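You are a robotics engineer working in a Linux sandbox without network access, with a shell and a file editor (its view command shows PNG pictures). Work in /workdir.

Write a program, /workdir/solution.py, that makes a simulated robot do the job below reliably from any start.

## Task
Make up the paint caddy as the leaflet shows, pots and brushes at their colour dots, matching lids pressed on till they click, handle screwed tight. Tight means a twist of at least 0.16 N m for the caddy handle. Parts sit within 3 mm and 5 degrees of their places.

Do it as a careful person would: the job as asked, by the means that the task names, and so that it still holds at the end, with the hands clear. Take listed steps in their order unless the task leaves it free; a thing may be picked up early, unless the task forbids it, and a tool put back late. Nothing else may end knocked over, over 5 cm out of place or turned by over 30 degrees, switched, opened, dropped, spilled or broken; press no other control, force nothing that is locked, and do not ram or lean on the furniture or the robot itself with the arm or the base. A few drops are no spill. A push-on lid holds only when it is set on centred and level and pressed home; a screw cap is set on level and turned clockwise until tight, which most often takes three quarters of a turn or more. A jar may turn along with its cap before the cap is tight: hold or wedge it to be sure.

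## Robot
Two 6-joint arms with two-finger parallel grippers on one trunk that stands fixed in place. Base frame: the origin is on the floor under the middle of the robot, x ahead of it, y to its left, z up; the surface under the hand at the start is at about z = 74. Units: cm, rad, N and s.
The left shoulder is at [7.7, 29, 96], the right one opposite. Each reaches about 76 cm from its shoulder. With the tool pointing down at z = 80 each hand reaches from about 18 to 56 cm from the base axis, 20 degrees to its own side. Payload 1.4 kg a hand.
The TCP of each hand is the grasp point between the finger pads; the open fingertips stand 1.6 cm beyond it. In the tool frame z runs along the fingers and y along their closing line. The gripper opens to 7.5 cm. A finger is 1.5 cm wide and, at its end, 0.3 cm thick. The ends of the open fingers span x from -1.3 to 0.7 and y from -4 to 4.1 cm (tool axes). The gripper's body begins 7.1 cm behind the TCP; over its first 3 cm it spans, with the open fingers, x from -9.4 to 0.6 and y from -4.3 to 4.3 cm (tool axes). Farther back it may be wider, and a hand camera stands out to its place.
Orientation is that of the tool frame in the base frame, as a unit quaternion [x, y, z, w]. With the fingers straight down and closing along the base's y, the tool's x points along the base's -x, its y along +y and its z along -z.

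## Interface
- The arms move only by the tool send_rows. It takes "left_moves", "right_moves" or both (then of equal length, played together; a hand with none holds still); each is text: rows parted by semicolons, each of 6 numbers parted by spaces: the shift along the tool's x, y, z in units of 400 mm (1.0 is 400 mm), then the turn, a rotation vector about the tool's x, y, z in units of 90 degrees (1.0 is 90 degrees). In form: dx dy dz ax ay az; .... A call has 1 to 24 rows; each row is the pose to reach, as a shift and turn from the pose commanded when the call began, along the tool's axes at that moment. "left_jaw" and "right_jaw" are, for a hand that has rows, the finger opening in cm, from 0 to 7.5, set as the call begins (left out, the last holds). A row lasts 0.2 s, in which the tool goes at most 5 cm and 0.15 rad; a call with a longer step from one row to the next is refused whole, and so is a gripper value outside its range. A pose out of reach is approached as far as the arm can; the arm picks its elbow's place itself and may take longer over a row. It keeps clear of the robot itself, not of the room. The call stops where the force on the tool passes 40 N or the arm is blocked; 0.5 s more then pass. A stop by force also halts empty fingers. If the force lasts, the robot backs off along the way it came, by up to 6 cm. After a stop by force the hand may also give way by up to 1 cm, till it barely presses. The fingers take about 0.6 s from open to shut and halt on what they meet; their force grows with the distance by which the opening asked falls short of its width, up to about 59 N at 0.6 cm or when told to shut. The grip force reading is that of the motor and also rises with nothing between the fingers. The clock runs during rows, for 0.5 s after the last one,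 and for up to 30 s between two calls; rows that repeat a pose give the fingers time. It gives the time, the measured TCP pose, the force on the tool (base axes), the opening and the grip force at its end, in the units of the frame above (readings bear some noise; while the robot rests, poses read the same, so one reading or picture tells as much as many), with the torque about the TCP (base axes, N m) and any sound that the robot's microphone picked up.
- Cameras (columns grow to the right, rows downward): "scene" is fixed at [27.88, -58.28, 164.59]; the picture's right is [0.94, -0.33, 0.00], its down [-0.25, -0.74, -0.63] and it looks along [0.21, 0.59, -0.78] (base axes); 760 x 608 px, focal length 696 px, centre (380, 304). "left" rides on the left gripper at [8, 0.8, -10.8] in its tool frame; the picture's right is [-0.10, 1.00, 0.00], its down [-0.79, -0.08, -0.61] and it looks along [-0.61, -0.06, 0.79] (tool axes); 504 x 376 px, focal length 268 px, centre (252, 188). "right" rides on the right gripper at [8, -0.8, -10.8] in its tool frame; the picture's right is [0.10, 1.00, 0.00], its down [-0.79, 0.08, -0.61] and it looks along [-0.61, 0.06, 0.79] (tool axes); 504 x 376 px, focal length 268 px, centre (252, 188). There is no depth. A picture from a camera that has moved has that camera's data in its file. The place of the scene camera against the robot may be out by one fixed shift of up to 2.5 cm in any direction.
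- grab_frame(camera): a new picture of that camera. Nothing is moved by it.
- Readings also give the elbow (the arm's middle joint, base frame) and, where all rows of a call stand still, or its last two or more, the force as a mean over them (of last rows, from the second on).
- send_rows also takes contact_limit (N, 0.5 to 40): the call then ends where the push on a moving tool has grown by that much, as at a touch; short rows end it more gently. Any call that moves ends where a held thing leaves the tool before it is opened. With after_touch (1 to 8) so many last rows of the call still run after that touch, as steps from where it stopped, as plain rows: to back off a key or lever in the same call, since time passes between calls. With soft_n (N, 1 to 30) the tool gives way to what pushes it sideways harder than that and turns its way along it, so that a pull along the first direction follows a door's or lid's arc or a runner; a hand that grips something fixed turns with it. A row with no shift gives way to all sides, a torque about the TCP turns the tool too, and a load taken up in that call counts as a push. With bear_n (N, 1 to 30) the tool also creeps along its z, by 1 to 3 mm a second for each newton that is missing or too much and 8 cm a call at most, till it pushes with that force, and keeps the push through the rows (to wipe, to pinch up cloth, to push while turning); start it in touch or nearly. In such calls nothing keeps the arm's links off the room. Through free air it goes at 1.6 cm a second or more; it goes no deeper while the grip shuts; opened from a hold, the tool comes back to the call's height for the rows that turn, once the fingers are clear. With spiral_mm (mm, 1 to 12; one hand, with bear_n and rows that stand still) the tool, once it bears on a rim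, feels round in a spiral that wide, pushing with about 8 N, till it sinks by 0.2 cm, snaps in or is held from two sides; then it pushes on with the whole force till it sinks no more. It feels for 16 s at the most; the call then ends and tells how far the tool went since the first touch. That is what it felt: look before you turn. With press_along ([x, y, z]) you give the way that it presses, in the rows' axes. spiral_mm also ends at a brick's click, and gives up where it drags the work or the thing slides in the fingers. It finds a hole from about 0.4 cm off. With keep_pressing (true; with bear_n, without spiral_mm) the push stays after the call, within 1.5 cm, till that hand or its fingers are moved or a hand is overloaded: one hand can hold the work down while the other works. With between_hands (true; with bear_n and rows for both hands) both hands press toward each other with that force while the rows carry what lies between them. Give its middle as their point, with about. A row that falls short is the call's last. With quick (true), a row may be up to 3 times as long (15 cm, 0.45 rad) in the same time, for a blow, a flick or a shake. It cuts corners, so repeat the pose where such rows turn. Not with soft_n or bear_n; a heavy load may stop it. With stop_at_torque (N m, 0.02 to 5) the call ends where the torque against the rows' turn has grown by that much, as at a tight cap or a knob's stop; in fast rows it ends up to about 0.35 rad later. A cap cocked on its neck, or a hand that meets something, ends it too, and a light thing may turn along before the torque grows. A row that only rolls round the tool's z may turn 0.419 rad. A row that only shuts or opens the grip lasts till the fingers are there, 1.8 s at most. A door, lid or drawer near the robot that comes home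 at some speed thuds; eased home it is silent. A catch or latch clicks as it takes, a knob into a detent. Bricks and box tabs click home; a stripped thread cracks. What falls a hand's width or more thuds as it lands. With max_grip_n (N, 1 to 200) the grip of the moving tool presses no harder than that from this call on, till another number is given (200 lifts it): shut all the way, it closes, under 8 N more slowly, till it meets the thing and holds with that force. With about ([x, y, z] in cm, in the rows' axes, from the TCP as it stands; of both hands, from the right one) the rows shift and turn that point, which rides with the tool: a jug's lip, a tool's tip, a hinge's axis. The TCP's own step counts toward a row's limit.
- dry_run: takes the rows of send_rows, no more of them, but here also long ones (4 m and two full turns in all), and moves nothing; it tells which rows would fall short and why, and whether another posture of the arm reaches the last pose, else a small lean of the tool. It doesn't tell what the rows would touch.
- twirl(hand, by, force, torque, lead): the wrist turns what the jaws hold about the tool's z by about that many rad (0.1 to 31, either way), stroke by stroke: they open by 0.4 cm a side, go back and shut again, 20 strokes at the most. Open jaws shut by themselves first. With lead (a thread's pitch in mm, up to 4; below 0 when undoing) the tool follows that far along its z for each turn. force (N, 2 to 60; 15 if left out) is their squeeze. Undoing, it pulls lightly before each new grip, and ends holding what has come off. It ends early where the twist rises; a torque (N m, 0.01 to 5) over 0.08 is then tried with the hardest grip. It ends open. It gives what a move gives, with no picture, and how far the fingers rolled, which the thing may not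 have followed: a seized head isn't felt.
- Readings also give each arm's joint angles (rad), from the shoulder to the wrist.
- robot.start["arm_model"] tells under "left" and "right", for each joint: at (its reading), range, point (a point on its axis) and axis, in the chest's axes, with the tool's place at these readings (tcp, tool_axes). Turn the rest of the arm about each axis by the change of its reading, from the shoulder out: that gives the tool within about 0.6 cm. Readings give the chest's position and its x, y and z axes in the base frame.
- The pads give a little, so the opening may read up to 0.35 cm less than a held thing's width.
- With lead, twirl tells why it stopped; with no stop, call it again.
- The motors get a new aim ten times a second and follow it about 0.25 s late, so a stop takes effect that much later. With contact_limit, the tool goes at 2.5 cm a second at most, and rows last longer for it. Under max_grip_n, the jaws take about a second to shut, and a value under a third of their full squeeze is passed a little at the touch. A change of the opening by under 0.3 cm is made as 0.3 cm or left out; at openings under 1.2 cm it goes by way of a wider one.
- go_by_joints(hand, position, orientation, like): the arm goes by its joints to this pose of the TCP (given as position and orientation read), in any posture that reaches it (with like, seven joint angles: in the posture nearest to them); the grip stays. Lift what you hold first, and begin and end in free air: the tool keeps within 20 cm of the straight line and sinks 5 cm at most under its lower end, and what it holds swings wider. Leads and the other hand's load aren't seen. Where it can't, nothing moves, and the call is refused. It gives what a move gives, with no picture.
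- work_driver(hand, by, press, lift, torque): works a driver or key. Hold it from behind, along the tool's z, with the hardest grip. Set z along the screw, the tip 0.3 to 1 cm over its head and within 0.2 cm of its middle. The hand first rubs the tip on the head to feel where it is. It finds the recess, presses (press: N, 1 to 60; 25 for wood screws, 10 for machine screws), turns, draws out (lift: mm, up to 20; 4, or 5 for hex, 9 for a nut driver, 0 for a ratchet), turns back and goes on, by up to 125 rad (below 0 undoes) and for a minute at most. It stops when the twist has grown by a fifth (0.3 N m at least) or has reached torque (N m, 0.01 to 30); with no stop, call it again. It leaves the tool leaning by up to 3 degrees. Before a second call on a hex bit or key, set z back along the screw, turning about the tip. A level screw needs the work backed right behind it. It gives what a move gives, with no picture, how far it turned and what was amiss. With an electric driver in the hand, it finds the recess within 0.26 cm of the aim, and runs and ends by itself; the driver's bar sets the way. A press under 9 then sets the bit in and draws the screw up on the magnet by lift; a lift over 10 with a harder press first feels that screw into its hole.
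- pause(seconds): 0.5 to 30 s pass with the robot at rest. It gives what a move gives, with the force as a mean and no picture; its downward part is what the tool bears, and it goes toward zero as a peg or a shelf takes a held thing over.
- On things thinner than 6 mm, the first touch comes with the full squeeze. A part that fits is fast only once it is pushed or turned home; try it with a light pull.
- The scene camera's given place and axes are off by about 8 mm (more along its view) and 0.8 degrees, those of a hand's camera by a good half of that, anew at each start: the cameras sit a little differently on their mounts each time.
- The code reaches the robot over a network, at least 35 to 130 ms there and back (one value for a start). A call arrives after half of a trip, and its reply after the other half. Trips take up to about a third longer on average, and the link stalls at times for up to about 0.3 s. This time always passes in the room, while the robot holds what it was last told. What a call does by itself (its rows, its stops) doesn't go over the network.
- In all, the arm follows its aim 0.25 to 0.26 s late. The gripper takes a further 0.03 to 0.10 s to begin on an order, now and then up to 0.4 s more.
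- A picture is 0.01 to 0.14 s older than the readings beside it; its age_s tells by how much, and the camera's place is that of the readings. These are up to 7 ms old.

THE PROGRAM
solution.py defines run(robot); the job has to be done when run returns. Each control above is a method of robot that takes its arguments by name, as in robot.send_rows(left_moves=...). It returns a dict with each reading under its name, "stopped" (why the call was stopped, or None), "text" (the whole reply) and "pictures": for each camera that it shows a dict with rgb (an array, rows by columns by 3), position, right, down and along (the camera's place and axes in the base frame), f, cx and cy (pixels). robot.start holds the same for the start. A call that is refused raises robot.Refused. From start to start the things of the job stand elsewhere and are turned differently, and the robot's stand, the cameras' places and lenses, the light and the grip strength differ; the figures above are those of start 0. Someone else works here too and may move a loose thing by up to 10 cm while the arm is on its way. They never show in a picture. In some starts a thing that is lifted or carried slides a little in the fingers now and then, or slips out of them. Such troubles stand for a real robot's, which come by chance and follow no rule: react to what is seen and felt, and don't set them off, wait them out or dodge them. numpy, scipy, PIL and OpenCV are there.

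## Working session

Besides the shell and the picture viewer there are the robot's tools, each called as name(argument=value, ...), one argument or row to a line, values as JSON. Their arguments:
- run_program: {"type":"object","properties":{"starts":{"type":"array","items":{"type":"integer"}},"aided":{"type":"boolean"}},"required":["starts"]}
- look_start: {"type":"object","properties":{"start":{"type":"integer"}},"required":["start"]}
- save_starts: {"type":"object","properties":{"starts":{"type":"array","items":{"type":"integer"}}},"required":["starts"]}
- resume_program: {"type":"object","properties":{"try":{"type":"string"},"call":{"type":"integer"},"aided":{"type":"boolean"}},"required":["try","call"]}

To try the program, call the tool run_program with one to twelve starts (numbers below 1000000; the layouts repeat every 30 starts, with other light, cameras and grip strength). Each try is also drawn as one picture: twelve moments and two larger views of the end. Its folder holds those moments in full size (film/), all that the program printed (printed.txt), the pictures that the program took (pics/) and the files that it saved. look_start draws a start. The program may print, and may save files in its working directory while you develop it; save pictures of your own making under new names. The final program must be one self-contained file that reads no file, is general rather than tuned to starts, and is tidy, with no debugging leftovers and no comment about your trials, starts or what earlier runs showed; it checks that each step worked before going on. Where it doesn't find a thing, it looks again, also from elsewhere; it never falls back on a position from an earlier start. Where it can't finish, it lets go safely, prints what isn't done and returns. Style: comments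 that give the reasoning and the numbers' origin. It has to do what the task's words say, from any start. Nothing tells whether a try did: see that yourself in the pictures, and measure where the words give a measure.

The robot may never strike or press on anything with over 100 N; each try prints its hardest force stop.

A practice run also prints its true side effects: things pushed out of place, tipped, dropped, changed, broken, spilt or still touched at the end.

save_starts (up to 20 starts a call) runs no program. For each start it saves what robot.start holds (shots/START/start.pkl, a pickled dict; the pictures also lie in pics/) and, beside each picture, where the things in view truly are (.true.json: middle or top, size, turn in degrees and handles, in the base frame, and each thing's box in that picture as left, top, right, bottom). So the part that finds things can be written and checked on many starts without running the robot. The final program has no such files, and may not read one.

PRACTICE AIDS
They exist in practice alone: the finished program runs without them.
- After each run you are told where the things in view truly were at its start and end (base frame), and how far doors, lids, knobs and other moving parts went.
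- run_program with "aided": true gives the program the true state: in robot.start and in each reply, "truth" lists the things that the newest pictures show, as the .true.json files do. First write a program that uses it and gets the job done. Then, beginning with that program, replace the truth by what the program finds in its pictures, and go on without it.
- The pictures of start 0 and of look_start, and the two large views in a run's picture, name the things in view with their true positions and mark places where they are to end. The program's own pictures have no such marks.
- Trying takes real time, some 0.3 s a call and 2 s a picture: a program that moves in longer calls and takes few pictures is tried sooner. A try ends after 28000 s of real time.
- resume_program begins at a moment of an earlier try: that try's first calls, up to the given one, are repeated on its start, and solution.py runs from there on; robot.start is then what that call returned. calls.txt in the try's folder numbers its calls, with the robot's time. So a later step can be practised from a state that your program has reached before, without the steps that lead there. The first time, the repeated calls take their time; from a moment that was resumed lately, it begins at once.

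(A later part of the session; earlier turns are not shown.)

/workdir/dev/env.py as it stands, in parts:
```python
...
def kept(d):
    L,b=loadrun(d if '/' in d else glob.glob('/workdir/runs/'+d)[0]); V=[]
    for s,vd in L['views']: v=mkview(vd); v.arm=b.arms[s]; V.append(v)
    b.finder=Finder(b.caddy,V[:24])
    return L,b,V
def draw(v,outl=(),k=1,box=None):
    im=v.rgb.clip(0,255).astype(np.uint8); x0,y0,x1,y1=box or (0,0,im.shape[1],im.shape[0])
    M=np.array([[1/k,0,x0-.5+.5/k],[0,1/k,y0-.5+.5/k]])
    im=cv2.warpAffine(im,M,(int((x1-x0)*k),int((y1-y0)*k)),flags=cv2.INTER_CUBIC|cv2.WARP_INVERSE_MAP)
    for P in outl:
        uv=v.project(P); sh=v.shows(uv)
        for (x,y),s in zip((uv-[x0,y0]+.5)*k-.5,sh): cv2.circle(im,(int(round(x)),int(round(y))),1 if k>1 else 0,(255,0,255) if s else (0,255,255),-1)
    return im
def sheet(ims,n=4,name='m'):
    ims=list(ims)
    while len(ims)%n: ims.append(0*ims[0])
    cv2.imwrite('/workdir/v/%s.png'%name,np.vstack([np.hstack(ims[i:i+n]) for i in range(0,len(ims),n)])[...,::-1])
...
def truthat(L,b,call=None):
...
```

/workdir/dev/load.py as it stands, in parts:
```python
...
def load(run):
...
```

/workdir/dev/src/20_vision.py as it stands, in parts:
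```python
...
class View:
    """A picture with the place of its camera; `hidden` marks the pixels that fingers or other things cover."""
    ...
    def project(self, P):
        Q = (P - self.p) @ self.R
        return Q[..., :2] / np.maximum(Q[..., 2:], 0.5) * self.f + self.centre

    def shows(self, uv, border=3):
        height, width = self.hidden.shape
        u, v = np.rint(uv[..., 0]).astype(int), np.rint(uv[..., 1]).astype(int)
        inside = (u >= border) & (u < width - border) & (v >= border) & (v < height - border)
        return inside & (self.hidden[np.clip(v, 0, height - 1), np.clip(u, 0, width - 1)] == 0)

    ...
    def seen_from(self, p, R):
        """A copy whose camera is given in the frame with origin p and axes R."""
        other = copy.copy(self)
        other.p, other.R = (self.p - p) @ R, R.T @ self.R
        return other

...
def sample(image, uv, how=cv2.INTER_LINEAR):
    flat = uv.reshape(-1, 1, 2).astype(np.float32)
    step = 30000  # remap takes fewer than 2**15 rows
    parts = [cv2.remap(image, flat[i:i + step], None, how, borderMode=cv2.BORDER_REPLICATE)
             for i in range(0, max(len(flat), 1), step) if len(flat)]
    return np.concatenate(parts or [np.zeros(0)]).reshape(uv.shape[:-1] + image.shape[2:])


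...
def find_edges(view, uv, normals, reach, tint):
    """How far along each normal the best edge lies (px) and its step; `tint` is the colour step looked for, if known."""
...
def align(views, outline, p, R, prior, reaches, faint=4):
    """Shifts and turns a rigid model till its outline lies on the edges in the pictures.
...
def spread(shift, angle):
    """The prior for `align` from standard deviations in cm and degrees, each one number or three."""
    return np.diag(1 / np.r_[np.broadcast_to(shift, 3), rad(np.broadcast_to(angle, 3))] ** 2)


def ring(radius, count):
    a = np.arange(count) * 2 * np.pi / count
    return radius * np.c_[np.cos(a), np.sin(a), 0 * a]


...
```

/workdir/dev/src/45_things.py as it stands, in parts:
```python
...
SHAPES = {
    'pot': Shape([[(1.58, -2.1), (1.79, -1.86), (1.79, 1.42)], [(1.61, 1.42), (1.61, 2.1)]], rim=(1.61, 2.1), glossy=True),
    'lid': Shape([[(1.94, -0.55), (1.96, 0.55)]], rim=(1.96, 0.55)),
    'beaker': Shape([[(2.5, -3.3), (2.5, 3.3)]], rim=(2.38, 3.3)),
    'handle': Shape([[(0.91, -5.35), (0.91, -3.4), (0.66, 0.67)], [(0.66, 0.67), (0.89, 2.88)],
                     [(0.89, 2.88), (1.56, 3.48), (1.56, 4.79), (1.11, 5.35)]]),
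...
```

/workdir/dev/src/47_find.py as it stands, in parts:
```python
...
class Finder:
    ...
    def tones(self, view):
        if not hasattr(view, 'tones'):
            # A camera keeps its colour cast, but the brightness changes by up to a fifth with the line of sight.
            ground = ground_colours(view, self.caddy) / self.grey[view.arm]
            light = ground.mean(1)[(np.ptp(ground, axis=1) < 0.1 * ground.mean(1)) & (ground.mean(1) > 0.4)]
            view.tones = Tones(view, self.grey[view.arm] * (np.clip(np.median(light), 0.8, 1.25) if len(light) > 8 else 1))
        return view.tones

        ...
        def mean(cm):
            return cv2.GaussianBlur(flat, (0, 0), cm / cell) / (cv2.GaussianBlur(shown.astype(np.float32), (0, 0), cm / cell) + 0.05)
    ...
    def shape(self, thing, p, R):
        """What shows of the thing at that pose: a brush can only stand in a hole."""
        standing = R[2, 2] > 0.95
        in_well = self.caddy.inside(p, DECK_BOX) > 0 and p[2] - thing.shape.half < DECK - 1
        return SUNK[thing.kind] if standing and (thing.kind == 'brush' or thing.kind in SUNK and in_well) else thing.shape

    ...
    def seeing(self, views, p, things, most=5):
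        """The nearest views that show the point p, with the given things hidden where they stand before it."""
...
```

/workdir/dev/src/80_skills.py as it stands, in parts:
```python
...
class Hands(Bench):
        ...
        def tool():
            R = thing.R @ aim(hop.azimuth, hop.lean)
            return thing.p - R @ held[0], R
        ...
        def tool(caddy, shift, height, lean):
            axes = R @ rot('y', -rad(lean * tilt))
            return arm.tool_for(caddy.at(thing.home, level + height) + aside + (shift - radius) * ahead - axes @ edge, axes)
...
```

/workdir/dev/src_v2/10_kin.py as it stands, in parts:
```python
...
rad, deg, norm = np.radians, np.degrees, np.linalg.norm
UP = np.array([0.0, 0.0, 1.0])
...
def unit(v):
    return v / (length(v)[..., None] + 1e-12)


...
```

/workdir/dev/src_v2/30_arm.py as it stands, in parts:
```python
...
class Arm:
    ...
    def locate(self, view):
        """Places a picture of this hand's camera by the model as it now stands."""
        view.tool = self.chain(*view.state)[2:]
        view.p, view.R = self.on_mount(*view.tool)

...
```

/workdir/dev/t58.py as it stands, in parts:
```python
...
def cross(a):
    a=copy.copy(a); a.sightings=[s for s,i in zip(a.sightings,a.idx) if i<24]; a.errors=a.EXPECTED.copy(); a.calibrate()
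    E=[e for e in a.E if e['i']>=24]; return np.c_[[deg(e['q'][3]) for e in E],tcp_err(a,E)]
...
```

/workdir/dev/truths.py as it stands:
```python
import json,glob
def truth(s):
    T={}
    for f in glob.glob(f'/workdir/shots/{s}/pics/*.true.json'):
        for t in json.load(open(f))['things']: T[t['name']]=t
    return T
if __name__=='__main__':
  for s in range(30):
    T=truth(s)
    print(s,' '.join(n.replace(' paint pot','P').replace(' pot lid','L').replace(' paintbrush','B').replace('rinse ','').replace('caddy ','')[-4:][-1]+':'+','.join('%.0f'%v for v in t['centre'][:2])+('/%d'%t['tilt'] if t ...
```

```bash
cd /workdir/dev; cat crop.py show.py seg.sh env.py
```

```text
from env import *
# crop.py RUN kind,colour "(views)" [cols] [half]
L,b,V=kept(sys.argv[1]); key=tuple(sys.argv[2].split(',')); ims=[]; h=int(sys.argv[5]) if len(sys.argv)>5 else 60
for i in eval(sys.argv[3]):
    v=V[i]; p,R=v.things[key][:2]
    if v.load and v.load[:2]==key: p=v.tool[0]+v.tool[1]@v.load[2][0]
    elif v.things[key][2]: p=truthat(L,b,v.call)[key]['p']
    x,y=v.project(p); im=draw(v,[],300/(2*h),(x-h,y-h,x+h,y+h))[:299,:299]; im=np.ascontiguousarray(im); cv2.putText(im,str(i),(5,20),0,.7,(255,0,255),2); ims.append(im)
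sheet(ims,int(sys.argv[4]) if len(sys.argv)>4 else 5)
from env import *
L,b,V=kept(sys.argv[1]); ims=[]
for i in eval(sys.argv[2]):
    v=V[i]; O=[b.things[k].shape.outline(v,p,R)[0] for k,(p,R,lost,pl) in v.things.items() if p is not None and (p-v.p)@v.R[:,2]>6] if len(sys.argv)<5 else []
    im=draw(v,O); cv2.putText(im,str(i),(5,20),0,.7,(255,255,0),2); ims.append(im)
sheet(ims,int(sys.argv[3]) if len(sys.argv)>3 else 3)
#!/bin/sh
# seg.sh run from-view lines
grep -A${3:-20} -m1 "\[v$2 " /workdir/runs/$1/out.txt | cut -c1-${4:-170}
import sys,glob,pickle,time,json
for f in sorted(glob.glob('/workdir/dev/src/[1-8]*.py')): exec(compile(open(f).read(),f,'exec'))
from truths import truth
np.set_printoptions(precision=2,suppress=True,linewidth=200)
DEBUG=0
class Rb:
    def __init__(s,st): s.start=st
def mkview(d):
    v=View.__new__(View); v.__dict__.update(d); 
    if v.rgb.ndim<3: v.rgb=cv2.imdecode(v.rgb,-1); v.hidden=cv2.imdecode(v.hidden,-1)
    v.rgb=v.rgb.astype(np.float32); return v
def loadrun(d):
    L=pickle.load(open(d+'/log.pkl','rb')); b=Bench(Rb(L['start']))
    b.caddy=Caddy(L['caddy'][0][:2],rotvec(L['caddy'][1])[2])
    for s,a in b.arms.items():
        A=L['arms'][s]; a.errors=A['errors']; a.sightings=A['sightings']; a.finger_fit=Fit(*A['ff']) if A['ff'] else None
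    return L,b
ORG=np.array([54.7,29.4,DECK])
def survey(d):
    st=int(d.split('start')[1]); T=truth(st); L,b=loadrun(d); X=pickle.load(open(d+'/re.pkl','rb'))
    for s,a in b.arms.items(): a.errors=X['arms'][s]['errors']; a.sightings=X['arms'][s]['sightings']
    off=T['orange paintbrush']['centre'][1]
    for t in T.values(): t['p']=b.caddy.p+b.caddy.R@(np.array(t['centre'])-ORG-[0,off,0])
    T={n.replace('paint pot','pot').replace('pot lid','lid').replace('paintbrush','brush').replace('rinse','grey').replace('caddy','brown'):t for n,t in T.items()}
    V=[]
    for s,vd in X['V']: v=mkview(vd); v.arm=b.arms[s]; V.append(v)
    return b,V,T
RUNS=sorted(glob.glob('/workdir/runs/009*')+glob.glob('/workdir/runs/010*'))
def kept(d):
    L,b=loadrun(d if '/' in d else glob.glob('/workdir/runs/'+d)[0]); V=[]
    for s,vd in L['views']: v=mkview(vd); v.arm=b.arms[s]; V.append(v)
    b.finder=Finder(b.caddy,V[:24])
    return L,b,V
def draw(v,outl=(),k=1,box=None):
    im=v.rgb.clip(0,255).astype(np.uint8); x0,y0,x1,y1=box or (0,0,im.shape[1],im.shape[0])
    M=np.array([[1/k,0,x0-.5+.5/k],[0,1/k,y0-.5+.5/k]])
    im=cv2.warpAffine(im,M,(int((x1-x0)*k),int((y1-y0)*k)),flags=cv2.INTER_CUBIC|cv2.WARP_INVERSE_MAP)
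    for P in outl:
        uv=v.project(P); sh=v.shows(uv)
        for (x,y),s in zip((uv-[x0,y0]+.5)*k-.5,sh): cv2.circle(im,(int(round(x)),int(round(y))),1 if k>1 else 0,(255,0,255) if s else (0,255,255),-1)
    return im
def sheet(ims,n=4,name='m'):
    ims=list(ims)
    while len(ims)%n: ims.append(0*ims[0])
    cv2.imwrite('/workdir/v/%s.png'%name,np.vstack([np.hstack(ims[i:i+n]) for i in range(0,len(ims),n)])[...,::-1])
def tname(n): return tuple(n.replace('paint pot','pot').replace('pot lid','lid').replace('paintbrush','brush').replace('rinse','grey').replace('caddy','brown').split()[::-1])
def truthat(L,b,call=None):
    T={}
    for r in [L['start']]+[l['r'] for l in L['log'][:call]]:
        for t in r.get('truth') or []:
            if 'block' not in t['name']: T[tname(t['name'])]=dict(t)
    off=[t for t in L['start']['truth'] if t['name']=='orange paintbrush'][0]['centre'][1]
    for t in T.values(): t['p']=b.caddy.p+b.caddy.R@(np.array(t['centre'])-ORG-[0,off,0])
    return T
```

```bash
cd /workdir/dev; sed -n 56,66p ../runs/031_start207/out.txt | cut -c1-200; sed -n 63,72p ../runs/031_start200/out.txt | cut -c1-200
cat > t90.py <<'E'
from env import *
ims=[]
for run,vs in (('031_start207',(39,40,41,42)),('031_start200',(40,41,42,43))):
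    L,b,V=kept(run); key=('pot','black'); T=truthat(L,b,1)[key]; print(T)
    print(truthat(L,b)[key])
    p0=V[30].things[key][0]
    near=sorted([i for i in range(24) if (p0-V[i].p)@V[i].R[:,2]>4 and V[i].shows(V[i].project(p0))],key=lambda i:norm(V[i].p-p0))[:4]
    while len(near)<4: near.append(near[-1])
    for i in near+list(vs):
        v=V[i]; p=p0 if i<24 else v.things[key][0]
        if v.load and v.load[:2]==key: p=v.tool[0]+v.tool[1]@v.load[2][0]
        h=max(14,int(268*3.5/norm(p-v.p)))
        x,y=v.project(p); v.rgb=255*(v.rgb/255)**.5; im=draw(v,[],300/(2*h),(x-h,y-h,x+h,y+h))[:299,:299]; im=np.ascontiguousarray(im); cv2.putText(im,str(i),(5,20),0,.7,(255,0,255),2); ims.append(im)
sheet(ims,4)
E
python t90.py
```

```text
black pot plan 8.0 left 0.7 60 240 1 None
  [v39 c179]  confirm 0.70 [ 0.06  0.11 -0.3 ] [-4.96 -1.14  0.01]
  at [-0.01 -0.04  0.21] gap 3.47 31.6
  [v40 c187]  held 65 72 [ 0.16 -0.01 -0.3 ] [-0.1  2.8 -0.1]
  [v41 c191]  held 64 72 [0.01 0.   0.01] [ 0.   0.8 -0.1]
  over [0.26 0.06 0.34] [  0.1 -10.1  -0.1]
  in [-0.12  0.07 -1.66] [-0.6 -0.3  0. ]
  [v42 c202]  in place? black pot 65 86 0.66 [-0.    0.02 -0.06] [ 0.01 -0.01  1.  ]
    TRUE [-0.1  0.1  0. ] tilt 180 yaw 3.0 [76.3, 80.5]
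== black pot True clock 362
green pot plan 3.5 left 0.7 20 0 1 None
black pot plan 8.6 left 0.7 60 270 1 None
  [v40 c198]  confirm 0.70 [ 0.08  0.18 -0.16] [ 0.87 -4.    1.01]
  at [0.12 0.01 0.3 ] gap 3.5 30.7
  [v41 c207]  held 58 69 [ 0.06  0.01 -0.12] [-0.3 -1.2  0.2]
  [v42 c211]  held 64 69 [-0.02 -0.    0.04] [ 0.1 -0.2  0.1]
  over [ 0.31 -0.08  0.53] [ -0.1 -10.2  -0. ]
  in [-0.11  0.14 -1.5 ] [-0.5 -1.   0. ]
  [v43 c225]  in place? black pot 80 102 0.39 [-0.25  0.16  0.1 ] [-0.02  0.01  1.  ]
    TRUE [-0.1  0.   0. ] tilt 180 yaw -6.0 [76.3, 80.5]
== black pot True clock 413
{'name': 'black paint pot', 'centre': [53.1, 57.7, 75.8], 'size': [3.6, 3.6, 4.2], 'yaw': 2.0, 'tilt': 90, 'foot_top_z': [73.3, 78.3], 'p': array([53.23, 56.09, 75.8 ])}
{'name': 'black paint pot', 'centre': [50.6, 7.1, 78.4], 'size': [3.6, 3.6, 4.2], 'yaw': -11.0, 'tilt': 180, 'foot_top_z': [76.3, 80.5], 'p': array([50.27,  5.52, 78.4 ])}
{'name': 'black paint pot', 'centre': [57.0, 56.7, 75.8], 'size': [3.6, 3.6, 4.2], 'yaw': -4.0, 'tilt': 90, 'foot_top_z': [73.4, 78.2], 'p': array([59.77, 55.75, 75.8 ])}
{'name': 'black paint pot', 'centre': [50.6, 7.1, 78.4], 'size': [3.6, 3.6, 4.2], 'yaw': -12.0, 'tilt': 180, 'foot_top_z': [76.3, 80.5], 'p': array([53.56,  6.12, 78.4 ])}
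```

View /workdir/v/m.png

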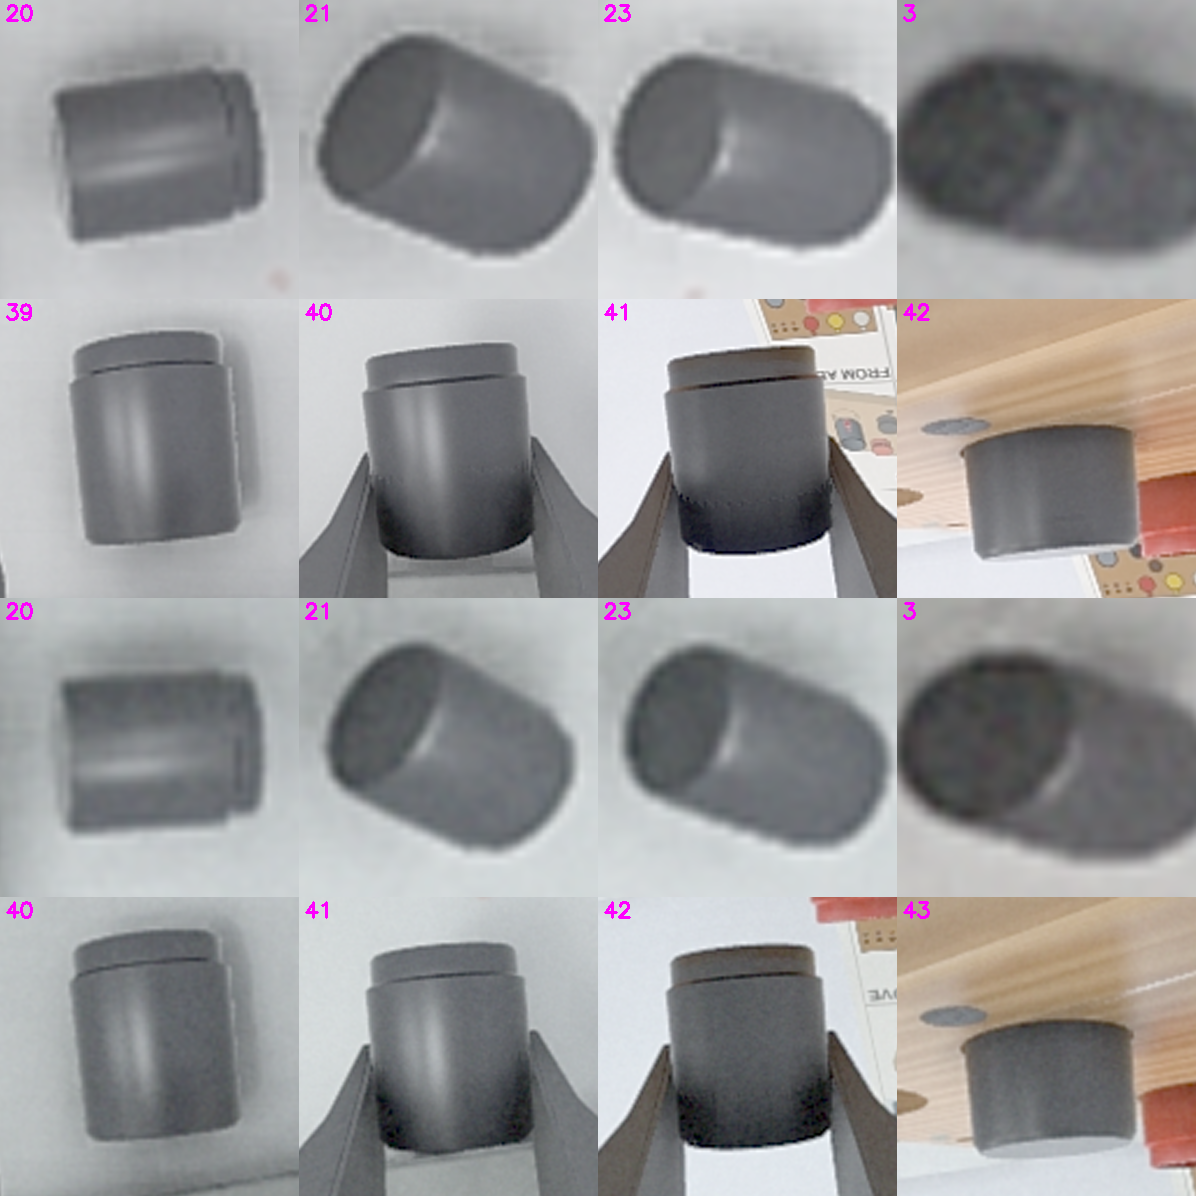

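```bash
cd /workdir/dev; cat src/20_vision.py | sed -n 1,163p; cat t81.py t82.py; ls -d ../runs/*/log.pkl | wc -l; ls -d ../runs/*/log.pkl | cut -d/ -f3 | cut -d_ -f1 | uniq -c
```

```text
# ---------------------------------------------------------------- pictures

class View:
    """A picture with the place of its camera; `hidden` marks the pixels that fingers or other things cover."""

    def __init__(self, picture, p=None, R=None):
        if R is None:
            p = np.array(picture['position'])
            R = Rotation.from_matrix(np.c_[picture['right'], picture['down'], picture['along']]).as_matrix()
        self.p, self.R, self.f = p, R, picture['f']
        self.centre = np.array([picture['cx'], picture['cy']]) - 0.5  # array indices count pixel middles
        self.rgb = picture['rgb'].astype(np.float32)
        self.hidden = np.zeros(self.rgb.shape[:2], np.uint8)

    def project(self, P):
        Q = (P - self.p) @ self.R
        return Q[..., :2] / np.maximum(Q[..., 2:], 0.5) * self.f + self.centre

    def shows(self, uv, border=3):
        height, width = self.hidden.shape
        u, v = np.rint(uv[..., 0]).astype(int), np.rint(uv[..., 1]).astype(int)
        inside = (u >= border) & (u < width - border) & (v >= border) & (v < height - border)
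        return inside & (self.hidden[np.clip(v, 0, height - 1), np.clip(u, 0, width - 1)] == 0)

    def cover(self, P, grow=3):
        """Hides what lies behind the convex body round the points P."""
        hull = cv2.convexHull(np.rint(self.project(P)).astype(np.int32))
        cv2.fillConvexPoly(self.hidden, hull, 1)
        cv2.polylines(self.hidden, [hull], True, 1, 2 * grow)

    def covered(self, bodies):
        """A copy in which these convex bodies are hidden too."""
        other = copy.copy(self)
        other.hidden = self.hidden.copy()
        for P in bodies:
            if ((P - self.p) @ self.R[:, 2]).min() > 1:
                other.cover(P)
        return other

    def seen_from(self, p, R):
        """A copy whose camera is given in the frame with origin p and axes R."""
        other = copy.copy(self)
        other.p, other.R = (self.p - p) @ R, R.T @ self.R
        return other

    def normals(self, P, tangents):
        """Unit normals in the picture of curves through P, on the right hand of their tangents."""
        t = unit(self.project(P + 0.01 * tangents) - self.project(P))
        return np.c_[-t[:, 1], t[:, 0]]


def sample(image, uv, how=cv2.INTER_LINEAR):
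    flat = uv.reshape(-1, 1, 2).astype(np.float32)
    step = 30000  # remap takes fewer than 2**15 rows
    parts = [cv2.remap(image, flat[i:i + step], None, how, borderMode=cv2.BORDER_REPLICATE)
             for i in range(0, max(len(flat), 1), step) if len(flat)]
    return np.concatenate(parts or [np.zeros(0)]).reshape(uv.shape[:-1] + image.shape[2:])


# Brightness and two opponent colours. Brightness counts less, as shade and shadow make edges in it alone.
OPPONENT = np.array([[0.577, 0.577, 0.577], [0.707, -0.707, 0], [0.408, 0.408, -0.816]]) * [[0.45], [1], [1]]


def find_edges(view, uv, normals, reach, tint):
    """How far along each normal the best edge lies (px) and its step; `tint` is the colour step looked for, if known."""
    s = np.arange(-reach - 1, reach + 1.01, 0.5)
    profile = sample(view.rgb, uv[:, None] + s[:, None] * normals[:, None], cv2.INTER_CUBIC)
    step = profile[:, 2:] - profile[:, :-2]
    step = norm(step @ OPPONENT.T, axis=2) if tint is None else np.einsum('ijk,ik->ij', step, tint)
    s = s[1:-1]
    peak = (step[:, 1:-1] >= step[:, 2:]) & (step[:, 1:-1] >= step[:, :-2])
    k = ((step * np.exp(-0.5 * (s / reach) ** 2))[:, 1:-1] * peak).argmax(1) + 1
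    i = np.arange(len(k))
    a, b, c = step[i, k - 1], step[i, k], step[i, k + 1]
    return s[k] + np.clip(0.25 * (a - c) / np.minimum(a - 2 * b + c, -1e-6), -0.25, 0.25), b * peak[i, k - 1]


Fit = collections.namedtuple('Fit', 'p R information matched visible')


def align(views, outline, p, R, prior, reaches, faint=4):
    """Shifts and turns a rigid model till its outline lies on the edges in the pictures.

    outline(view, p, R) gives points, their normals in the picture and their colour steps. `prior` is the inverse
    covariance of the shift (cm) and turn (rad) from where it begins. Edges are sought `reaches` px away, round by round.
    """
    p0, R0, information, matched, visible = p, R, prior, 0, 0
    for reach in reaches:
        slopes, misses, visible = [np.zeros((0, 6))], [np.zeros(0)], 0
        for view in views:
            P, normals, tint = outline(view, p, R)
            uv, depth = view.project(P), (P - view.p) @ view.R[:, 2]
            keep = view.shows(uv) & (depth > 2)
            if not keep.any():
                continue
            P, normals, uv, depth = P[keep], normals[keep], uv[keep], depth[keep]
            miss, step = find_edges(view, uv, normals, reach, None if tint is None else tint[keep])
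            push = np.c_[normals * view.f, -np.sum(normals * (uv - view.centre), 1)] / depth[:, None] @ view.R.T
            slopes.append(np.c_[push, np.cross(P - p, push)][step > faint])
            misses.append(miss[step > faint])
            visible += len(P)
        J, miss = np.vstack(slopes), np.concatenate(misses)
        drift, x = np.r_[p - p0, rotvec(R @ R0.T)], np.zeros(6)
        for scale in (reach / 2, reach / 3, reach / 4, reach / 5):
            # Neighbouring edge points share their errors, so each counts as good to 0.8 px and no better.
            weight = 1 / (1 + ((miss - J @ x) / scale) ** 2) / max(0.8, reach / 4) ** 2
            information = (J.T * weight) @ J + prior
            x = np.linalg.solve(information, (J.T * weight) @ miss - prior @ drift)
        p, R = p + x[:3], turn(x[3:]) @ R
        matched = int(np.sum(np.abs(miss - J @ x) < 0.8))
    return Fit(p, R, information - prior, matched, visible)


def spread(shift, angle):
    """The prior for `align` from standard deviations in cm and degrees, each one number or three."""
    return np.diag(1 / np.r_[np.broadcast_to(shift, 3), rad(np.broadcast_to(angle, 3))] ** 2)


def ring(radius, count):
    a = np.arange(count) * 2 * np.pi / count
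    return radius * np.c_[np.cos(a), np.sin(a), 0 * a]


def sphere(count):
    """Unit vectors spread evenly, each a golden angle on from the last."""
    z, a = 1 - (2 * np.arange(count) + 1) / count, 2.4 * np.arange(count)
    return np.c_[np.sqrt(1 - z ** 2) * np.cos(a), np.sqrt(1 - z ** 2) * np.sin(a), z]


# ---------------------------------------------------------------- the gripper's shape

# One finger in tool axes as (x, distance outward from its pad, z), measured from its outline in the pictures.
FINGER = np.array([
    (-0.3, 0, 1.6), (0.7, 0, 1.6), (-0.3, 0.25, 1.6), (0.7, 0.25, 1.6),
    (0.7, 0, 0.6), (0.7, 0.42, 0.6), (-1.3, 0, 0.55), (-1.3, 0.4, 0.55), (-0.3, 0.45, 0.5),
    (0.7, 0, -0.4), (0.7, 0.6, -0.4), (-2.2, 0, -0.4), (-2.2, 0.6, -0.4), (-0.7, 0.65, -0.4),
    (0.7, 0, -1.7), (0.7, 1.0, -1.7), (-3.1, 0, -1.3), (-3.1, 0.8, -1.3), (-1.2, 1.0, -1.5),
    (0.7, 0, -3), (0.7, 1.5, -3), (-4.9, 0, -3.1), (-4.9, 1.5, -3.1), (-2, 1.7, -3), (-4, 0, -2.2),
    (0.7, 0, -4.6), (0.7, 2.8, -4.6), (-6.7, 0, -4.2), (-6.7, 2.3, -4.2), (-3, 2.8, -4.6), (-5.8, 0, -3.65),
    (-9, 0, -4.7), (-9, 2.8, -4.7), (-9, 2.8, -6), (0.7, 2.8, -6), (-4, 2.8, -6), (-7.9, 0, -4.45)])
# Stretches of it that stand out against the background: two ends, the side of the background, points on it.
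FINGER_EDGES = [((0.7, 0.298, 1.3), (0.7, 0.547, -0.1), 1, 14), ((0.7, 0.595, -0.71), (0.7, 1.271, -2.48), 1, 16),
                ((-0.55, -0.012, 1.34), (-1.2, -0.006, 0.655), -1, 8), ((-1.48, -0.007, 0.365), (-2.92, 0.097, -1.115), -1, 12)]
PALM = np.array([(x, y, -4.7) for x in (0.7, -1.5, -4, -6.5, -9) for y in (-1.5, 0, 1.5)]
                + [(x, y, z) for x in (0.6, -2.7, -6, -9.4) for y in (-4.3, -2, 0, 2, 4.3) for z in (-6, -8.6)])


def finger(side, gap, points=FINGER):
    return (points + [0, gap / 2, 0]) * [1, side, 1]


def finger_outline(view, p, R):
    """The edges of both fingers at the opening of that picture; the fingers are darker than what lies behind."""
    points, tangents = [], []
    for side in (-1, 1):
        for a, b, outward, count in FINGER_EDGES[:4 if view.gap > 2.5 else 2]:
            line = finger(side, view.gap, np.linspace(a, b, count))
            points.append(line)
            tangents.append(np.tile((line[0] - line[1]) * outward * side, (count, 1)))
    P = p + np.vstack(points) @ R.T
    return P, view.normals(P, np.vstack(tangents) @ R.T), np.full(P.shape, 0.577)
from env import *
rows=[]
def meas(b,v,th,p,R):
    cos=unit(v.p-p)@R[:,2]
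    disc=np.vstack([ring(s,32) for s in np.arange(.08,.9,.1)])
    uv=v.project(p+(disc*th.shape.rim[0]+np.sign(cos)*th.shape.half*UP)@R.T); sh=v.shows(uv)
    if sh.mean()<.75: return
    light=b.finder.tones(v).channels[0].astype(np.float32)
    l=sample(light,uv)[sh]; a,m,c=np.percentile(l,(8,50,92)); x,y,_=disc[sh].T
    out=[cos,norm(v.p-p),(c-a)/(m+.01)]
    for A in (np.c_[1+0*x,x,y],np.c_[1+0*x,x,y,x*x,x*y,y*y]):
        r=l-A@np.linalg.lstsq(A,l,rcond=None)[0]; out.append(np.percentile(np.abs(r),75)/(m+.01))
    return out
for d in sorted(glob.glob('/workdir/runs/02[589]*')):
    L,b,V=kept(d)
    for i,v in enumerate(V):
        if not v.load or v.load[0] not in('pot','lid','beaker') or V[i-1].load: continue
        key=v.load[:2]; th=b.things[key]; p0,R0=V[i-1].things[key][:2]; T=truthat(L,b,V[i-1].call).get(key)
        if not T or '025' in d and key[0]=='lid' and int(d[-1])>3: continue
        if d.endswith('168') and key==('pot','yellow') and i==33: R0=R0*[1,-1,-1]
        elif abs(T['tilt']-deg(np.arccos(np.clip(R0[2,2],-1,1))))>30: continue
        for j in list(range(i-1,max(i-14,23),-1))+list(range(24))*bool(norm(truthat(L,b,1).get(key,T)['p']-T['p'])<.3):
            w=V[j]; t=truthat(L,b,w.call).get(key)
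            if w.load and w.load[:2]==key or j>23 and norm(t['p']-T['p'])>.3 or (p0-w.p)@w.R[:,2]<5 or norm(p0-w.p)>45: continue
            known=[]
            for k,(p,R,lost,pl) in V[i-1].things.items():
                if p is not None and not lost and k!=key: o=b.things[k]; o.p,o.R=p,R; known.append(o)
            if j<24: w.arm.locate(w)
            ws=b.finder.seeing([w],p0,known)
            if not ws: continue
            fit=align(ws,th.shape.outline,p0,R0,spread(.3,1),(5,3,2,2))
            if fit.matched<.6*fit.visible: continue
            m=meas(b,ws[0],th,fit.p,fit.R)
            if m: rows.append((d[-3:],j,key[0],key[1],R0[2,2],*m))
    del V,L
pickle.dump(rows,open('t81.pkl','wb'))
import pickle,numpy as np
np.set_printoptions(precision=3,suppress=True,linewidth=200)
rows=pickle.load(open('t81.pkl','rb'))
for kind in('pot','lid','beaker'):
  for lo,hi in((-1,-.92),(-.92,-.6),(-.6,-.3),(.3,.6),(.6,.8),(.8,.92),(.92,1)):
    for dl,dh in((0,22),(22,50)):
        r=np.array([x[7:10] for x in rows if x[2]==kind and lo<x[5]<hi and dl<x[6]<dh])
        if len(r): print(kind,lo,dl,len(r),*[np.percentile(r[:,k],(3,20,50,80,97)) for k in range(3)])
print([(x[0],x[1],x[3],*np.round(x[5:],3).tolist()) for x in rows if x[2]=='pot' and x[5]<-.3])
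45
      2 009
     12 010
     10 025
      8 028
     10 029
      3 031
```

```bash
cd /workdir/dev; cat > t91.py <<'E'
from env import *
# labelled pot observations: light-weight views with true orientation
out=[]
def add(tag,d,j,b,w,th,p,R,others,hand=False):
    b.finder.tones(w)
    if hand: ws=[w.seen_from(*w.tool)]
    else: ws=b.finder.seeing([w],p,others)
    if not ws: return
    w=ws[0]; sh=b.finder.shape(th,p,R) if not hand else th.shape
    fit=align(ws,sh.outline,p,R,spread(.3,1),(5,3,2,2))
    if fit.matched<.55*fit.visible or fit.visible<15: return
    c=w.project(fit.p); h=int(w.f*4.5/norm(fit.p-w.p))+4; x0,y0=np.maximum(np.rint(c-h).astype(int),0); x1,y1=np.rint(c+h).astype(int)
    if x1<=x0+8 or y1<=y0+8: return
    out.append(dict(tag=tag,run=d.split('/')[-1],j=j,colour=th.colour,fp=fit.p,fR=fit.R,light=w.tones.channels[0][y0:y1,x0:x1].copy(),
        view=dict(rgb=w.rgb[y0:y1,x0:x1].astype(np.uint8),hidden=w.hidden[y0:y1,x0:x1].copy(),p=w.p,R=w.R,f=w.f,centre=w.centre-[x0,y0])))
for d in sorted(glob.glob('/workdir/runs/02[589]*')+glob.glob('/workdir/runs/031*')):
    L,b,V=kept(d)
    def known(v,key):
        K=[]
        for k,(p,R,lost,pl) in v.things.items():
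            if p is not None and not lost and k!=key and not(v.load and v.load[:2]==k): o=b.things[k]; o.p,o.R=p,R; K.append(o)
        return K
    for i,v in enumerate(V):
        if not v.load or v.load[0]!='pot' or V[i-1].load: continue
        key=v.load[:2]; th=b.things[key]; p0,R0=V[i-1].things[key][:2]
        e=next((e for e in range(i,len(V)) if not V[e].load),None)
        if e is None: continue
        T1=truthat(L,b,V[e].call).get(key); p1,R1,lost,placed=V[e].things[key]
        if not T1 or not placed or norm(T1['p']-p1)>1 or 10<T1['tilt']<170: continue
        if V[e-1].load[2][1][:,2]@v.load[2][1][:,2]<.5: continue
        F=np.array([1,1,1] if T1['tilt']<10 else [1,-1,-1])
        T=truthat(L,b,V[i-1].call).get(key)
        for j in range(i,e): add('hand',d,j,b,V[j],th,V[j].load[2][0],V[j].load[2][1]*F,[],True)
        for j in list(range(i-1,max(i-8,23),-1))+list(range(24))*bool(T and norm(truthat(L,b,1).get(key,T)['p']-T['p'])<.3):
            w=V[j]; t=truthat(L,b,w.call).get(key)
            if w.load and w.load[:2]==key or j>23 and (not t or not T or norm(t['p']-T['p'])>.3) or (p0-w.p)@w.R[:,2]<5 or norm(p0-w.p)>50: continue
            if j<24: w.arm.locate(w)
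            add('lying' if R0[2,2]<.7 else 'standing',d,j,b,w,th,p0,R0*F,known(V[i-1],key))
        for j in range(e,len(V)):
            w=V[j]
            if w.things['lid',key[1]][3] or not w.things[key][3] or w.load and w.load[:2]==('lid',key[1]): 
                if T1['tilt']<10: break
                continue
            if (p1-w.p)@w.R[:,2]<5 or norm(p1-w.p)>45 or (T1['tilt']<10 and j>e and key[1] not in('black','white') and j%3): continue
            add('glance' if j==e else 'seated',d,j,b,w,th,p1,R1*F,known(w,key))
    print(d,len(out),flush=True)
    del V,L
pickle.dump(out,open('t91.pkl','wb'))
E
time python t91.py | tail -3
```

```text
/workdir/runs/031_start200 3393
/workdir/runs/031_start205 3473
/workdir/runs/031_start207 3586
real	3m15.408s
user	3m11.960s
sys	0m2.939s
```

```bash
cd /workdir/dev; cat > t92.py <<'E'
from env import *
D=pickle.load(open('t91.pkl','rb')); S=SHAPES['pot']
def mk(o):
    v=View.__new__(View); v.__dict__.update(o['view']); v.rgb=v.rgb.astype(np.float32); return v
def neck(v,p,R):
    side=unit(np.cross(R[:,2],v.p-p))
    signs=[]
    for s in (-1,1):
        h=np.r_[np.linspace(-1.9,-1.65,4),np.linspace(-1.3,1.2,12),np.linspace(1.65,1.9,4)]
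        P=p+h[:,None]*R[:,2]+1.74*s*side; uv=v.project(P); step=v.project(P+0.01*s*side)-uv
        scale=norm(step,axis=1)/0.01
        miss,st=find_edges(v,uv,unit(step),int(np.ceil(.35*scale.mean())),None)
        ok=v.shows(uv,1)&(st>4); miss=miss/scale
        if ok[4:16].sum()>2:
            mid=np.median(miss[4:16][ok[4:16]])
            signs+=[(e,np.median(mid-miss[k][ok[k]])) for e,k in((-1,slice(0,4)),(1,slice(16,20))) if ok[k].sum()>1]
    return signs
def unev(o,v,p,R,blur):
    cos=unit(v.p-p)@R[:,2]; disc=np.vstack([ring(s,32) for s in np.arange(.08,.9,.1)])
    uv=v.project(p+(disc*S.rim[0]+np.sign(cos)*S.half*UP)@R.T); sh=v.shows(uv,1)
    if sh.mean()<.75: return None
    light=o['light'].astype(np.float32)
    l=sample(light,uv[sh]); A=disc[sh]+UP
    r=l-A@np.linalg.lstsq(A,l,rcond=None)[0]
    return np.percentile(np.abs(r),75),np.median(l)
for o in D:
    v=mk(o); p,R=o['fp'],o['fR']; o['cos']=unit(v.p-p)@R[:,2]; o['dist']=norm(v.p-p)
    o['neck']=neck(v,p,R) if abs(o['cos'])<.6 else []
    o['un']=unev(o,v,p,R,0) if abs(o['cos'])>.2 else None
pickle.dump(D,open('t92.pkl','wb'))
for tag in('hand','lying','standing','glance','seated'):
  for lo,hi in((-.6,-.4),(-.4,-.2),(-.2,.2),(.2,.4),(.4,.6)):
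    for dl,dh in((0,22),(22,50)):
        X=[o for o in D if o['tag']==tag and lo<o['cos']<hi and dl<o['dist']<dh]
        if not X: continue
        a=[[n for o in X for e,n in o['neck'] if e==E] for E in(-1,1)]
        print(tag,lo,dl,len(X),*['%d %s'%(len(x),np.percentile(x,(5,25,50,75,95))) if x else '-' for x in a])
E
python t92.py
```

```text
hand -0.2 0 32 56 [-0.11 -0.    0.    0.01  0.01] 8 [0.15 0.15 0.15 0.16 0.16]
hand 0.2 0 31 62 [-0.07 -0.01  0.    0.01  0.03] -
hand 0.4 0 234 423 [-0.03 -0.01  0.    0.01  0.05] -
lying -0.6 22 1 2 [0.01 0.01 0.01 0.02 0.02] 2 [0.03 0.03 0.04 0.05 0.05]
lying -0.2 0 17 34 [-0.03 -0.01  0.    0.02  0.07] 34 [0.13 0.14 0.15 0.16 0.19]
lying -0.2 22 2 4 [-0.02 -0.01 -0.    0.01  0.03] 4 [0.13 0.14 0.15 0.16 0.17]
standing -0.2 22 8 14 [-0.05 -0.    0.03  0.06  0.13] 15 [0.08 0.12 0.13 0.17 0.17]
standing 0.2 22 17 27 [-0.03  0.01  0.03  0.08  0.13] 22 [0.1  0.12 0.14 0.15 0.16]
standing 0.4 0 31 58 [-0.05 -0.01  0.01  0.04  0.11] 59 [0.08 0.11 0.13 0.14 0.17]
standing 0.4 22 144 234 [-0.03  0.    0.03  0.07  0.16] 230 [-0.03  0.03  0.08  0.12  0.15]
glance -0.4 0 1 2 [-0. -0.  0.  0.  0.] 2 [-0.04  0.    0.06  0.12  0.17]
glance 0.2 0 14 14 [-0.16 -0.09  0.03  0.13  0.17] 28 [0.08 0.12 0.14 0.15 0.19]
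glance 0.4 0 42 27 [-0.12  0.    0.04  0.18  0.28] 84 [0.1  0.12 0.13 0.15 0.18]
seated -0.6 0 9 18 [-0.04 -0.    0.    0.01  0.08] 16 [-0.08  0.    0.04  0.09  0.2 ]
seated -0.6 22 29 49 [-0.04 -0.01  0.01  0.02  0.1 ] 28 [-0.24 -0.06  0.02  0.14  0.34]
seated -0.4 0 3 6 [-0.05 -0.02 -0.01  0.01  0.03] 1 [-0.27 -0.27 -0.27 -0.27 -0.27]
seated -0.4 22 21 24 [-0.06 -0.03  0.    0.01  0.04] 19 [-0.13 -0.1  -0.02  0.11  0.4 ]
seated -0.2 0 15 11 [-0.23 -0.19 -0.06  0.03  0.09] 25 [-0.05  0.1   0.14  0.16  0.17]
seated -0.2 22 69 67 [-0.18 -0.    0.06  0.16  0.29] 102 [-0.14  0.1   0.14  0.15  0.18]
seated 0.2 0 186 121 [-0.3  -0.2  -0.05  0.05  0.16] 297 [-0.08  0.13  0.15  0.16  0.18]
seated 0.2 22 95 107 [-0.17 -0.06  0.02  0.19  0.3 ] 146 [0.03 0.12 0.14 0.15 0.16]
seated 0.4 0 260 202 [-0.29 -0.1   0.02  0.13  0.31] 442 [0.06 0.09 0.12 0.14 0.19]
seated 0.4 22 428 449 [-0.3  -0.12  0.02  0.14  0.3 ] 685 [0.03 0.08 0.11 0.13 0.16]
```

```bash
cd /workdir/dev; cat > t93.py <<'E'
import pickle,numpy as np
np.set_printoptions(precision=3,suppress=True,linewidth=200)
D=pickle.load(open('t92.pkl','rb'))
for col in('black','white',None):
  for tags in(('hand',),('lying','standing'),('glance','seated')):
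    for lo,hi in((-1,-.8),(-.8,-.5),(-.5,-.3),(.3,.5),(.5,.8),(.8,1)):
        X=np.array([o['un'] for o in D if o['un'] and o['tag'] in tags and lo<o['cos']<hi and (o['colour']==col if col else o['colour'] not in('black','white'))])
        if len(X): print(col,tags[0],lo,len(X),'abs',np.percentile(X[:,0],(3,20,50,80,97)),'rel',np.percentile(X[:,0]/(X[:,1]+.01),(3,20,50,80,97)),'lvl %.2f'%np.median(X[:,1]))
print([(o['run'][-3:],o['j'],o['colour'],round(o['cos'],2),round(o['dist']),*np.round(o['un'],3).tolist()) for o in D if o['un'] and o['tag']=='lying'])
E
python t93.py
```

```text
black hand 0.3 2 abs [0.144 0.145 0.145 0.146 0.147] rel [0.811 0.86  0.946 1.032 1.08 ] lvl 0.15
black hand 0.5 50 abs [0.114 0.124 0.129 0.139 0.152] rel [0.311 0.329 0.345 0.36  0.416] lvl 0.36
black lying -0.8 6 abs [0.008 0.008 0.011 0.025 0.03 ] rel [0.029 0.032 0.047 0.085 0.115] lvl 0.25
black lying 0.3 1 abs [0.092 0.092 0.092 0.092 0.092] rel [0.211 0.211 0.211 0.211 0.211] lvl 0.42
black lying 0.5 100 abs [0.021 0.027 0.075 0.094 0.106] rel [0.057 0.073 0.194 0.24  0.263] lvl 0.37
black lying 0.8 21 abs [0.017 0.025 0.032 0.036 0.047] rel [0.04  0.068 0.085 0.097 0.127] lvl 0.36
black glance -0.8 58 abs [0.004 0.005 0.009 0.013 0.015] rel [0.01  0.013 0.021 0.033 0.042] lvl 0.39
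black glance -0.5 9 abs [0.008 0.01  0.012 0.015 0.019] rel [0.015 0.017 0.022 0.025 0.026] lvl 0.57
black glance 0.3 126 abs [0.067 0.082 0.106 0.132 0.148] rel [0.192 0.275 0.525 0.835 0.998] lvl 0.15
black glance 0.5 368 abs [0.028 0.065 0.098 0.113 0.13 ] rel [0.078 0.174 0.24  0.265 0.317] lvl 0.40
black glance 0.8 40 abs [0.019 0.024 0.035 0.048 0.075] rel [0.05  0.068 0.088 0.126 0.183] lvl 0.38
white hand 0.3 13 abs [0.101 0.105 0.121 0.13  0.135] rel [0.128 0.131 0.153 0.18  0.188] lvl 0.77
white hand 0.5 46 abs [0.074 0.09  0.108 0.129 0.148] rel [0.09  0.115 0.134 0.151 0.173] lvl 0.81
white lying 0.3 16 abs [0.148 0.175 0.187 0.205 0.213] rel [0.1   0.113 0.12  0.136 0.14 ] lvl 1.52
white lying 0.5 159 abs [0.03  0.078 0.109 0.13  0.162] rel [0.018 0.048 0.066 0.089 0.121] lvl 1.62
white lying 0.8 52 abs [0.061 0.092 0.104 0.115 0.126] rel [0.04  0.059 0.067 0.073 0.079] lvl 1.55
white glance 0.3 49 abs [0.133 0.155 0.176 0.201 0.24 ] rel [0.086 0.107 0.115 0.127 0.14 ] lvl 1.53
white glance 0.5 124 abs [0.075 0.12  0.146 0.167 0.192] rel [0.052 0.082 0.103 0.113 0.126] lvl 1.43
white glance 0.8 6 abs [0.086 0.087 0.098 0.147 0.158] rel [0.063 0.065 0.066 0.086 0.09 ] lvl 1.46
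None hand -1 2 abs [0.013 0.015 0.019 0.024 0.026] rel [0.02  0.02  0.02  0.021 0.021] lvl 0.93
None hand 0.3 70 abs [0.082 0.098 0.109 0.116 0.132] rel [0.176 0.219 0.33  0.408 0.484] lvl 0.33
None hand 0.5 150 abs [0.088 0.105 0.114 0.124 0.135] rel [0.171 0.196 0.225 0.259 0.289] lvl 0.50
None lying -1 1 abs [0.02 0.02 0.02 0.02 0.02] rel [0.021 0.021 0.021 0.021 0.021] lvl 0.91
None lying -0.8 2 abs [0.013 0.014 0.014 0.015 0.015] rel [0.018 0.019 0.019 0.02  0.02 ] lvl 0.74
None lying 0.3 13 abs [0.087 0.095 0.113 0.125 0.14 ] rel [0.113 0.122 0.143 0.195 0.201] lvl 0.78
None lying 0.5 526 abs [0.038 0.055 0.072 0.094 0.126] rel [0.045 0.062 0.08  0.124 0.169] lvl 0.81
None lying 0.8 304 abs [0.034 0.043 0.056 0.069 0.09 ] rel [0.042 0.058 0.069 0.08  0.1  ] lvl 0.76
None glance -1 1 abs [0.015 0.015 0.015 0.015 0.015] rel [0.013 0.013 0.013 0.013 0.013] lvl 1.13
None glance -0.8 29 abs [0.006 0.007 0.009 0.01  0.012] rel [0.005 0.006 0.008 0.01  0.011] lvl 1.11
None glance -0.5 10 abs [0.008 0.01  0.011 0.016 0.022] rel [0.007 0.009 0.01  0.013 0.018] lvl 1.12
None glance 0.3 179 abs [0.079 0.092 0.109 0.132 0.15 ] rel [0.093 0.133 0.167 0.191 0.269] lvl 0.69
None glance 0.5 384 abs [0.049 0.081 0.109 0.131 0.149] rel [0.06  0.103 0.141 0.173 0.254] lvl 0.72
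None glance 0.8 36 abs [0.042 0.046 0.056 0.066 0.075] rel [0.066 0.07  0.077 0.085 0.114] lvl 0.68
[('168', 32, 'yellow', np.float64(-1.0), 17, 0.02, 0.91), ('168', 31, 'yellow', np.float64(-0.64), 36, 0.013, 0.714), ('168', 30, 'yellow', np.float64(-0.57), 36, 0.015, 0.756), ('200', 37, 'black', np.float64(-0.77), 32, 0.009, 0.221), ('200', 36, 'black', np.float64(-0.77), 32, 0.013, 0.229), ('200', 21, 'black', np.float64(-0.63), 47, 0.031, 0.248), ('207', 36, 'black', np.float64(-0.74), 28, 0.008, 0.254), ('207', 35, 'black', np.float64(-0.73), 29, 0.008, 0.261), ('207', 21, 'black', np.float64(-0.62), 46, 0.025, 0.285)]
```

```bash
cd /workdir/dev; cat ed.py; cat t85.py; sed -i 's/out.append(np.percentile(np.abs(r),75)\/(m+.01))/out.append(np.percentile(np.abs(r),75)\/(m+.5))/' t81.py; (time python t81.py) 2>&1 | tail -4; cat > t82b.py <<'E'
import pickle,numpy as np
np.set_printoptions(precision=3,suppress=True,linewidth=200)
rows=pickle.load(open('t81.pkl','rb'))
for kind in('pot','lid','beaker'):
 for col in ('black','white',None):
  for lo,hi in((-1,-.3),(.3,.6),(.6,.8),(.8,1)):
        r=np.array([x[8] for x in rows if x[2]==kind and lo<x[5]<hi and (x[3]==col if col else x[3] not in('black','white'))])
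        if len(r): print(kind,col,lo,len(r),np.percentile(r,(3,20,50,80,97)))
E
python t82b.py
```

```text
def sub(f,a,b):
    f='/workdir/dev/src/'+f if not f.startswith('/') else f
    s=open(f).read(); assert s.count(a)==1,(f,a[:60],s.count(a)); open(f,'w').write(s.replace(a,b))
def cut(f,a,z,b):
    """replace from the start of a up to (not including) z"""
    f='/workdir/dev/src/'+f if not f.startswith('/') else f
    s=open(f).read(); assert s.count(a)==1,(f,a[:60],s.count(a)); i=s.index(a); j=s.index(z,i+1) if z else len(s); open(f,'w').write(s[:i]+b+s[j:])
from env import *
import collections
n=collections.Counter()
for d in sorted(glob.glob('/workdir/runs/'+sys.argv[1])):
    L,b,V=kept(d); F=b.finder
    for i,v in enumerate(V):
        if not v.load or v.load[0]=='handle': continue
        th=b.things[v.load[:2]]; F.tones(v); vs=[v.seen_from(*v.tool)]; p,R=v.load[2]
        fit=align(vs,th.shape.outline,p,R,spread((.3,.1,.3),2),(5,3,2,2)); n[th.kind]+=1
        if th.kind=='brush':
            s=F.slid(vs,th,fit.p,fit.R)
            if s: print(d[-3:],i,th.name,'slid %.1f'%s)
        elif th.kind=='pot' and unit(vs[0].p-fit.p)@fit.R[:,2]>.55 and F.righted(vs,th,fit.p,fit.R)[:,2]@fit.R[:,2]<0: print(d[-3:],i,th.name,'flip',fit.matched,fit.visible)
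        del v.tones
print(n)

real	2m29.479s
user	2m27.536s
sys	0m1.679s
pot black -1 14 [0.009 0.011 0.012 0.014 0.028]
pot black 0.3 37 [0.077 0.102 0.113 0.125 0.162]
pot black 0.6 70 [0.024 0.035 0.091 0.105 0.112]
pot black 0.8 19 [0.018 0.029 0.037 0.047 0.055]
pot white -1 5 [0.012 0.013 0.014 0.015 0.016]
pot white 0.3 37 [0.048 0.086 0.093 0.103 0.118]
pot white 0.6 84 [0.03  0.044 0.056 0.068 0.084]
pot white 0.8 45 [0.033 0.046 0.051 0.056 0.063]
pot None -1 31 [0.009 0.014 0.038 0.065 0.077]
pot None 0.3 59 [0.053 0.076 0.092 0.105 0.111]
pot None 0.6 373 [0.033 0.046 0.058 0.085 0.102]
pot None 0.8 301 [0.028 0.036 0.043 0.051 0.068]
lid black 0.3 54 [0.005 0.008 0.013 0.019 0.027]
lid black 0.6 66 [0.005 0.006 0.009 0.012 0.016]
lid black 0.8 45 [0.005 0.005 0.007 0.011 0.017]
lid white 0.3 20 [0.005 0.006 0.008 0.011 0.014]
lid white 0.6 42 [0.002 0.003 0.005 0.007 0.01 ]
lid white 0.8 65 [0.001 0.002 0.003 0.005 0.007]
lid None -1 2 [0.07  0.071 0.073 0.074 0.075]
lid None 0.3 147 [0.004 0.007 0.009 0.011 0.016]
lid None 0.6 209 [0.003 0.005 0.006 0.009 0.013]
lid None 0.8 219 [0.003 0.004 0.005 0.008 0.01 ]
beaker None -1 1 [0.07 0.07 0.07 0.07 0.07]
beaker None 0.3 29 [0.018 0.021 0.027 0.035 0.04 ]
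beaker None 0.6 56 [0.019 0.025 0.036 0.048 0.163]
```

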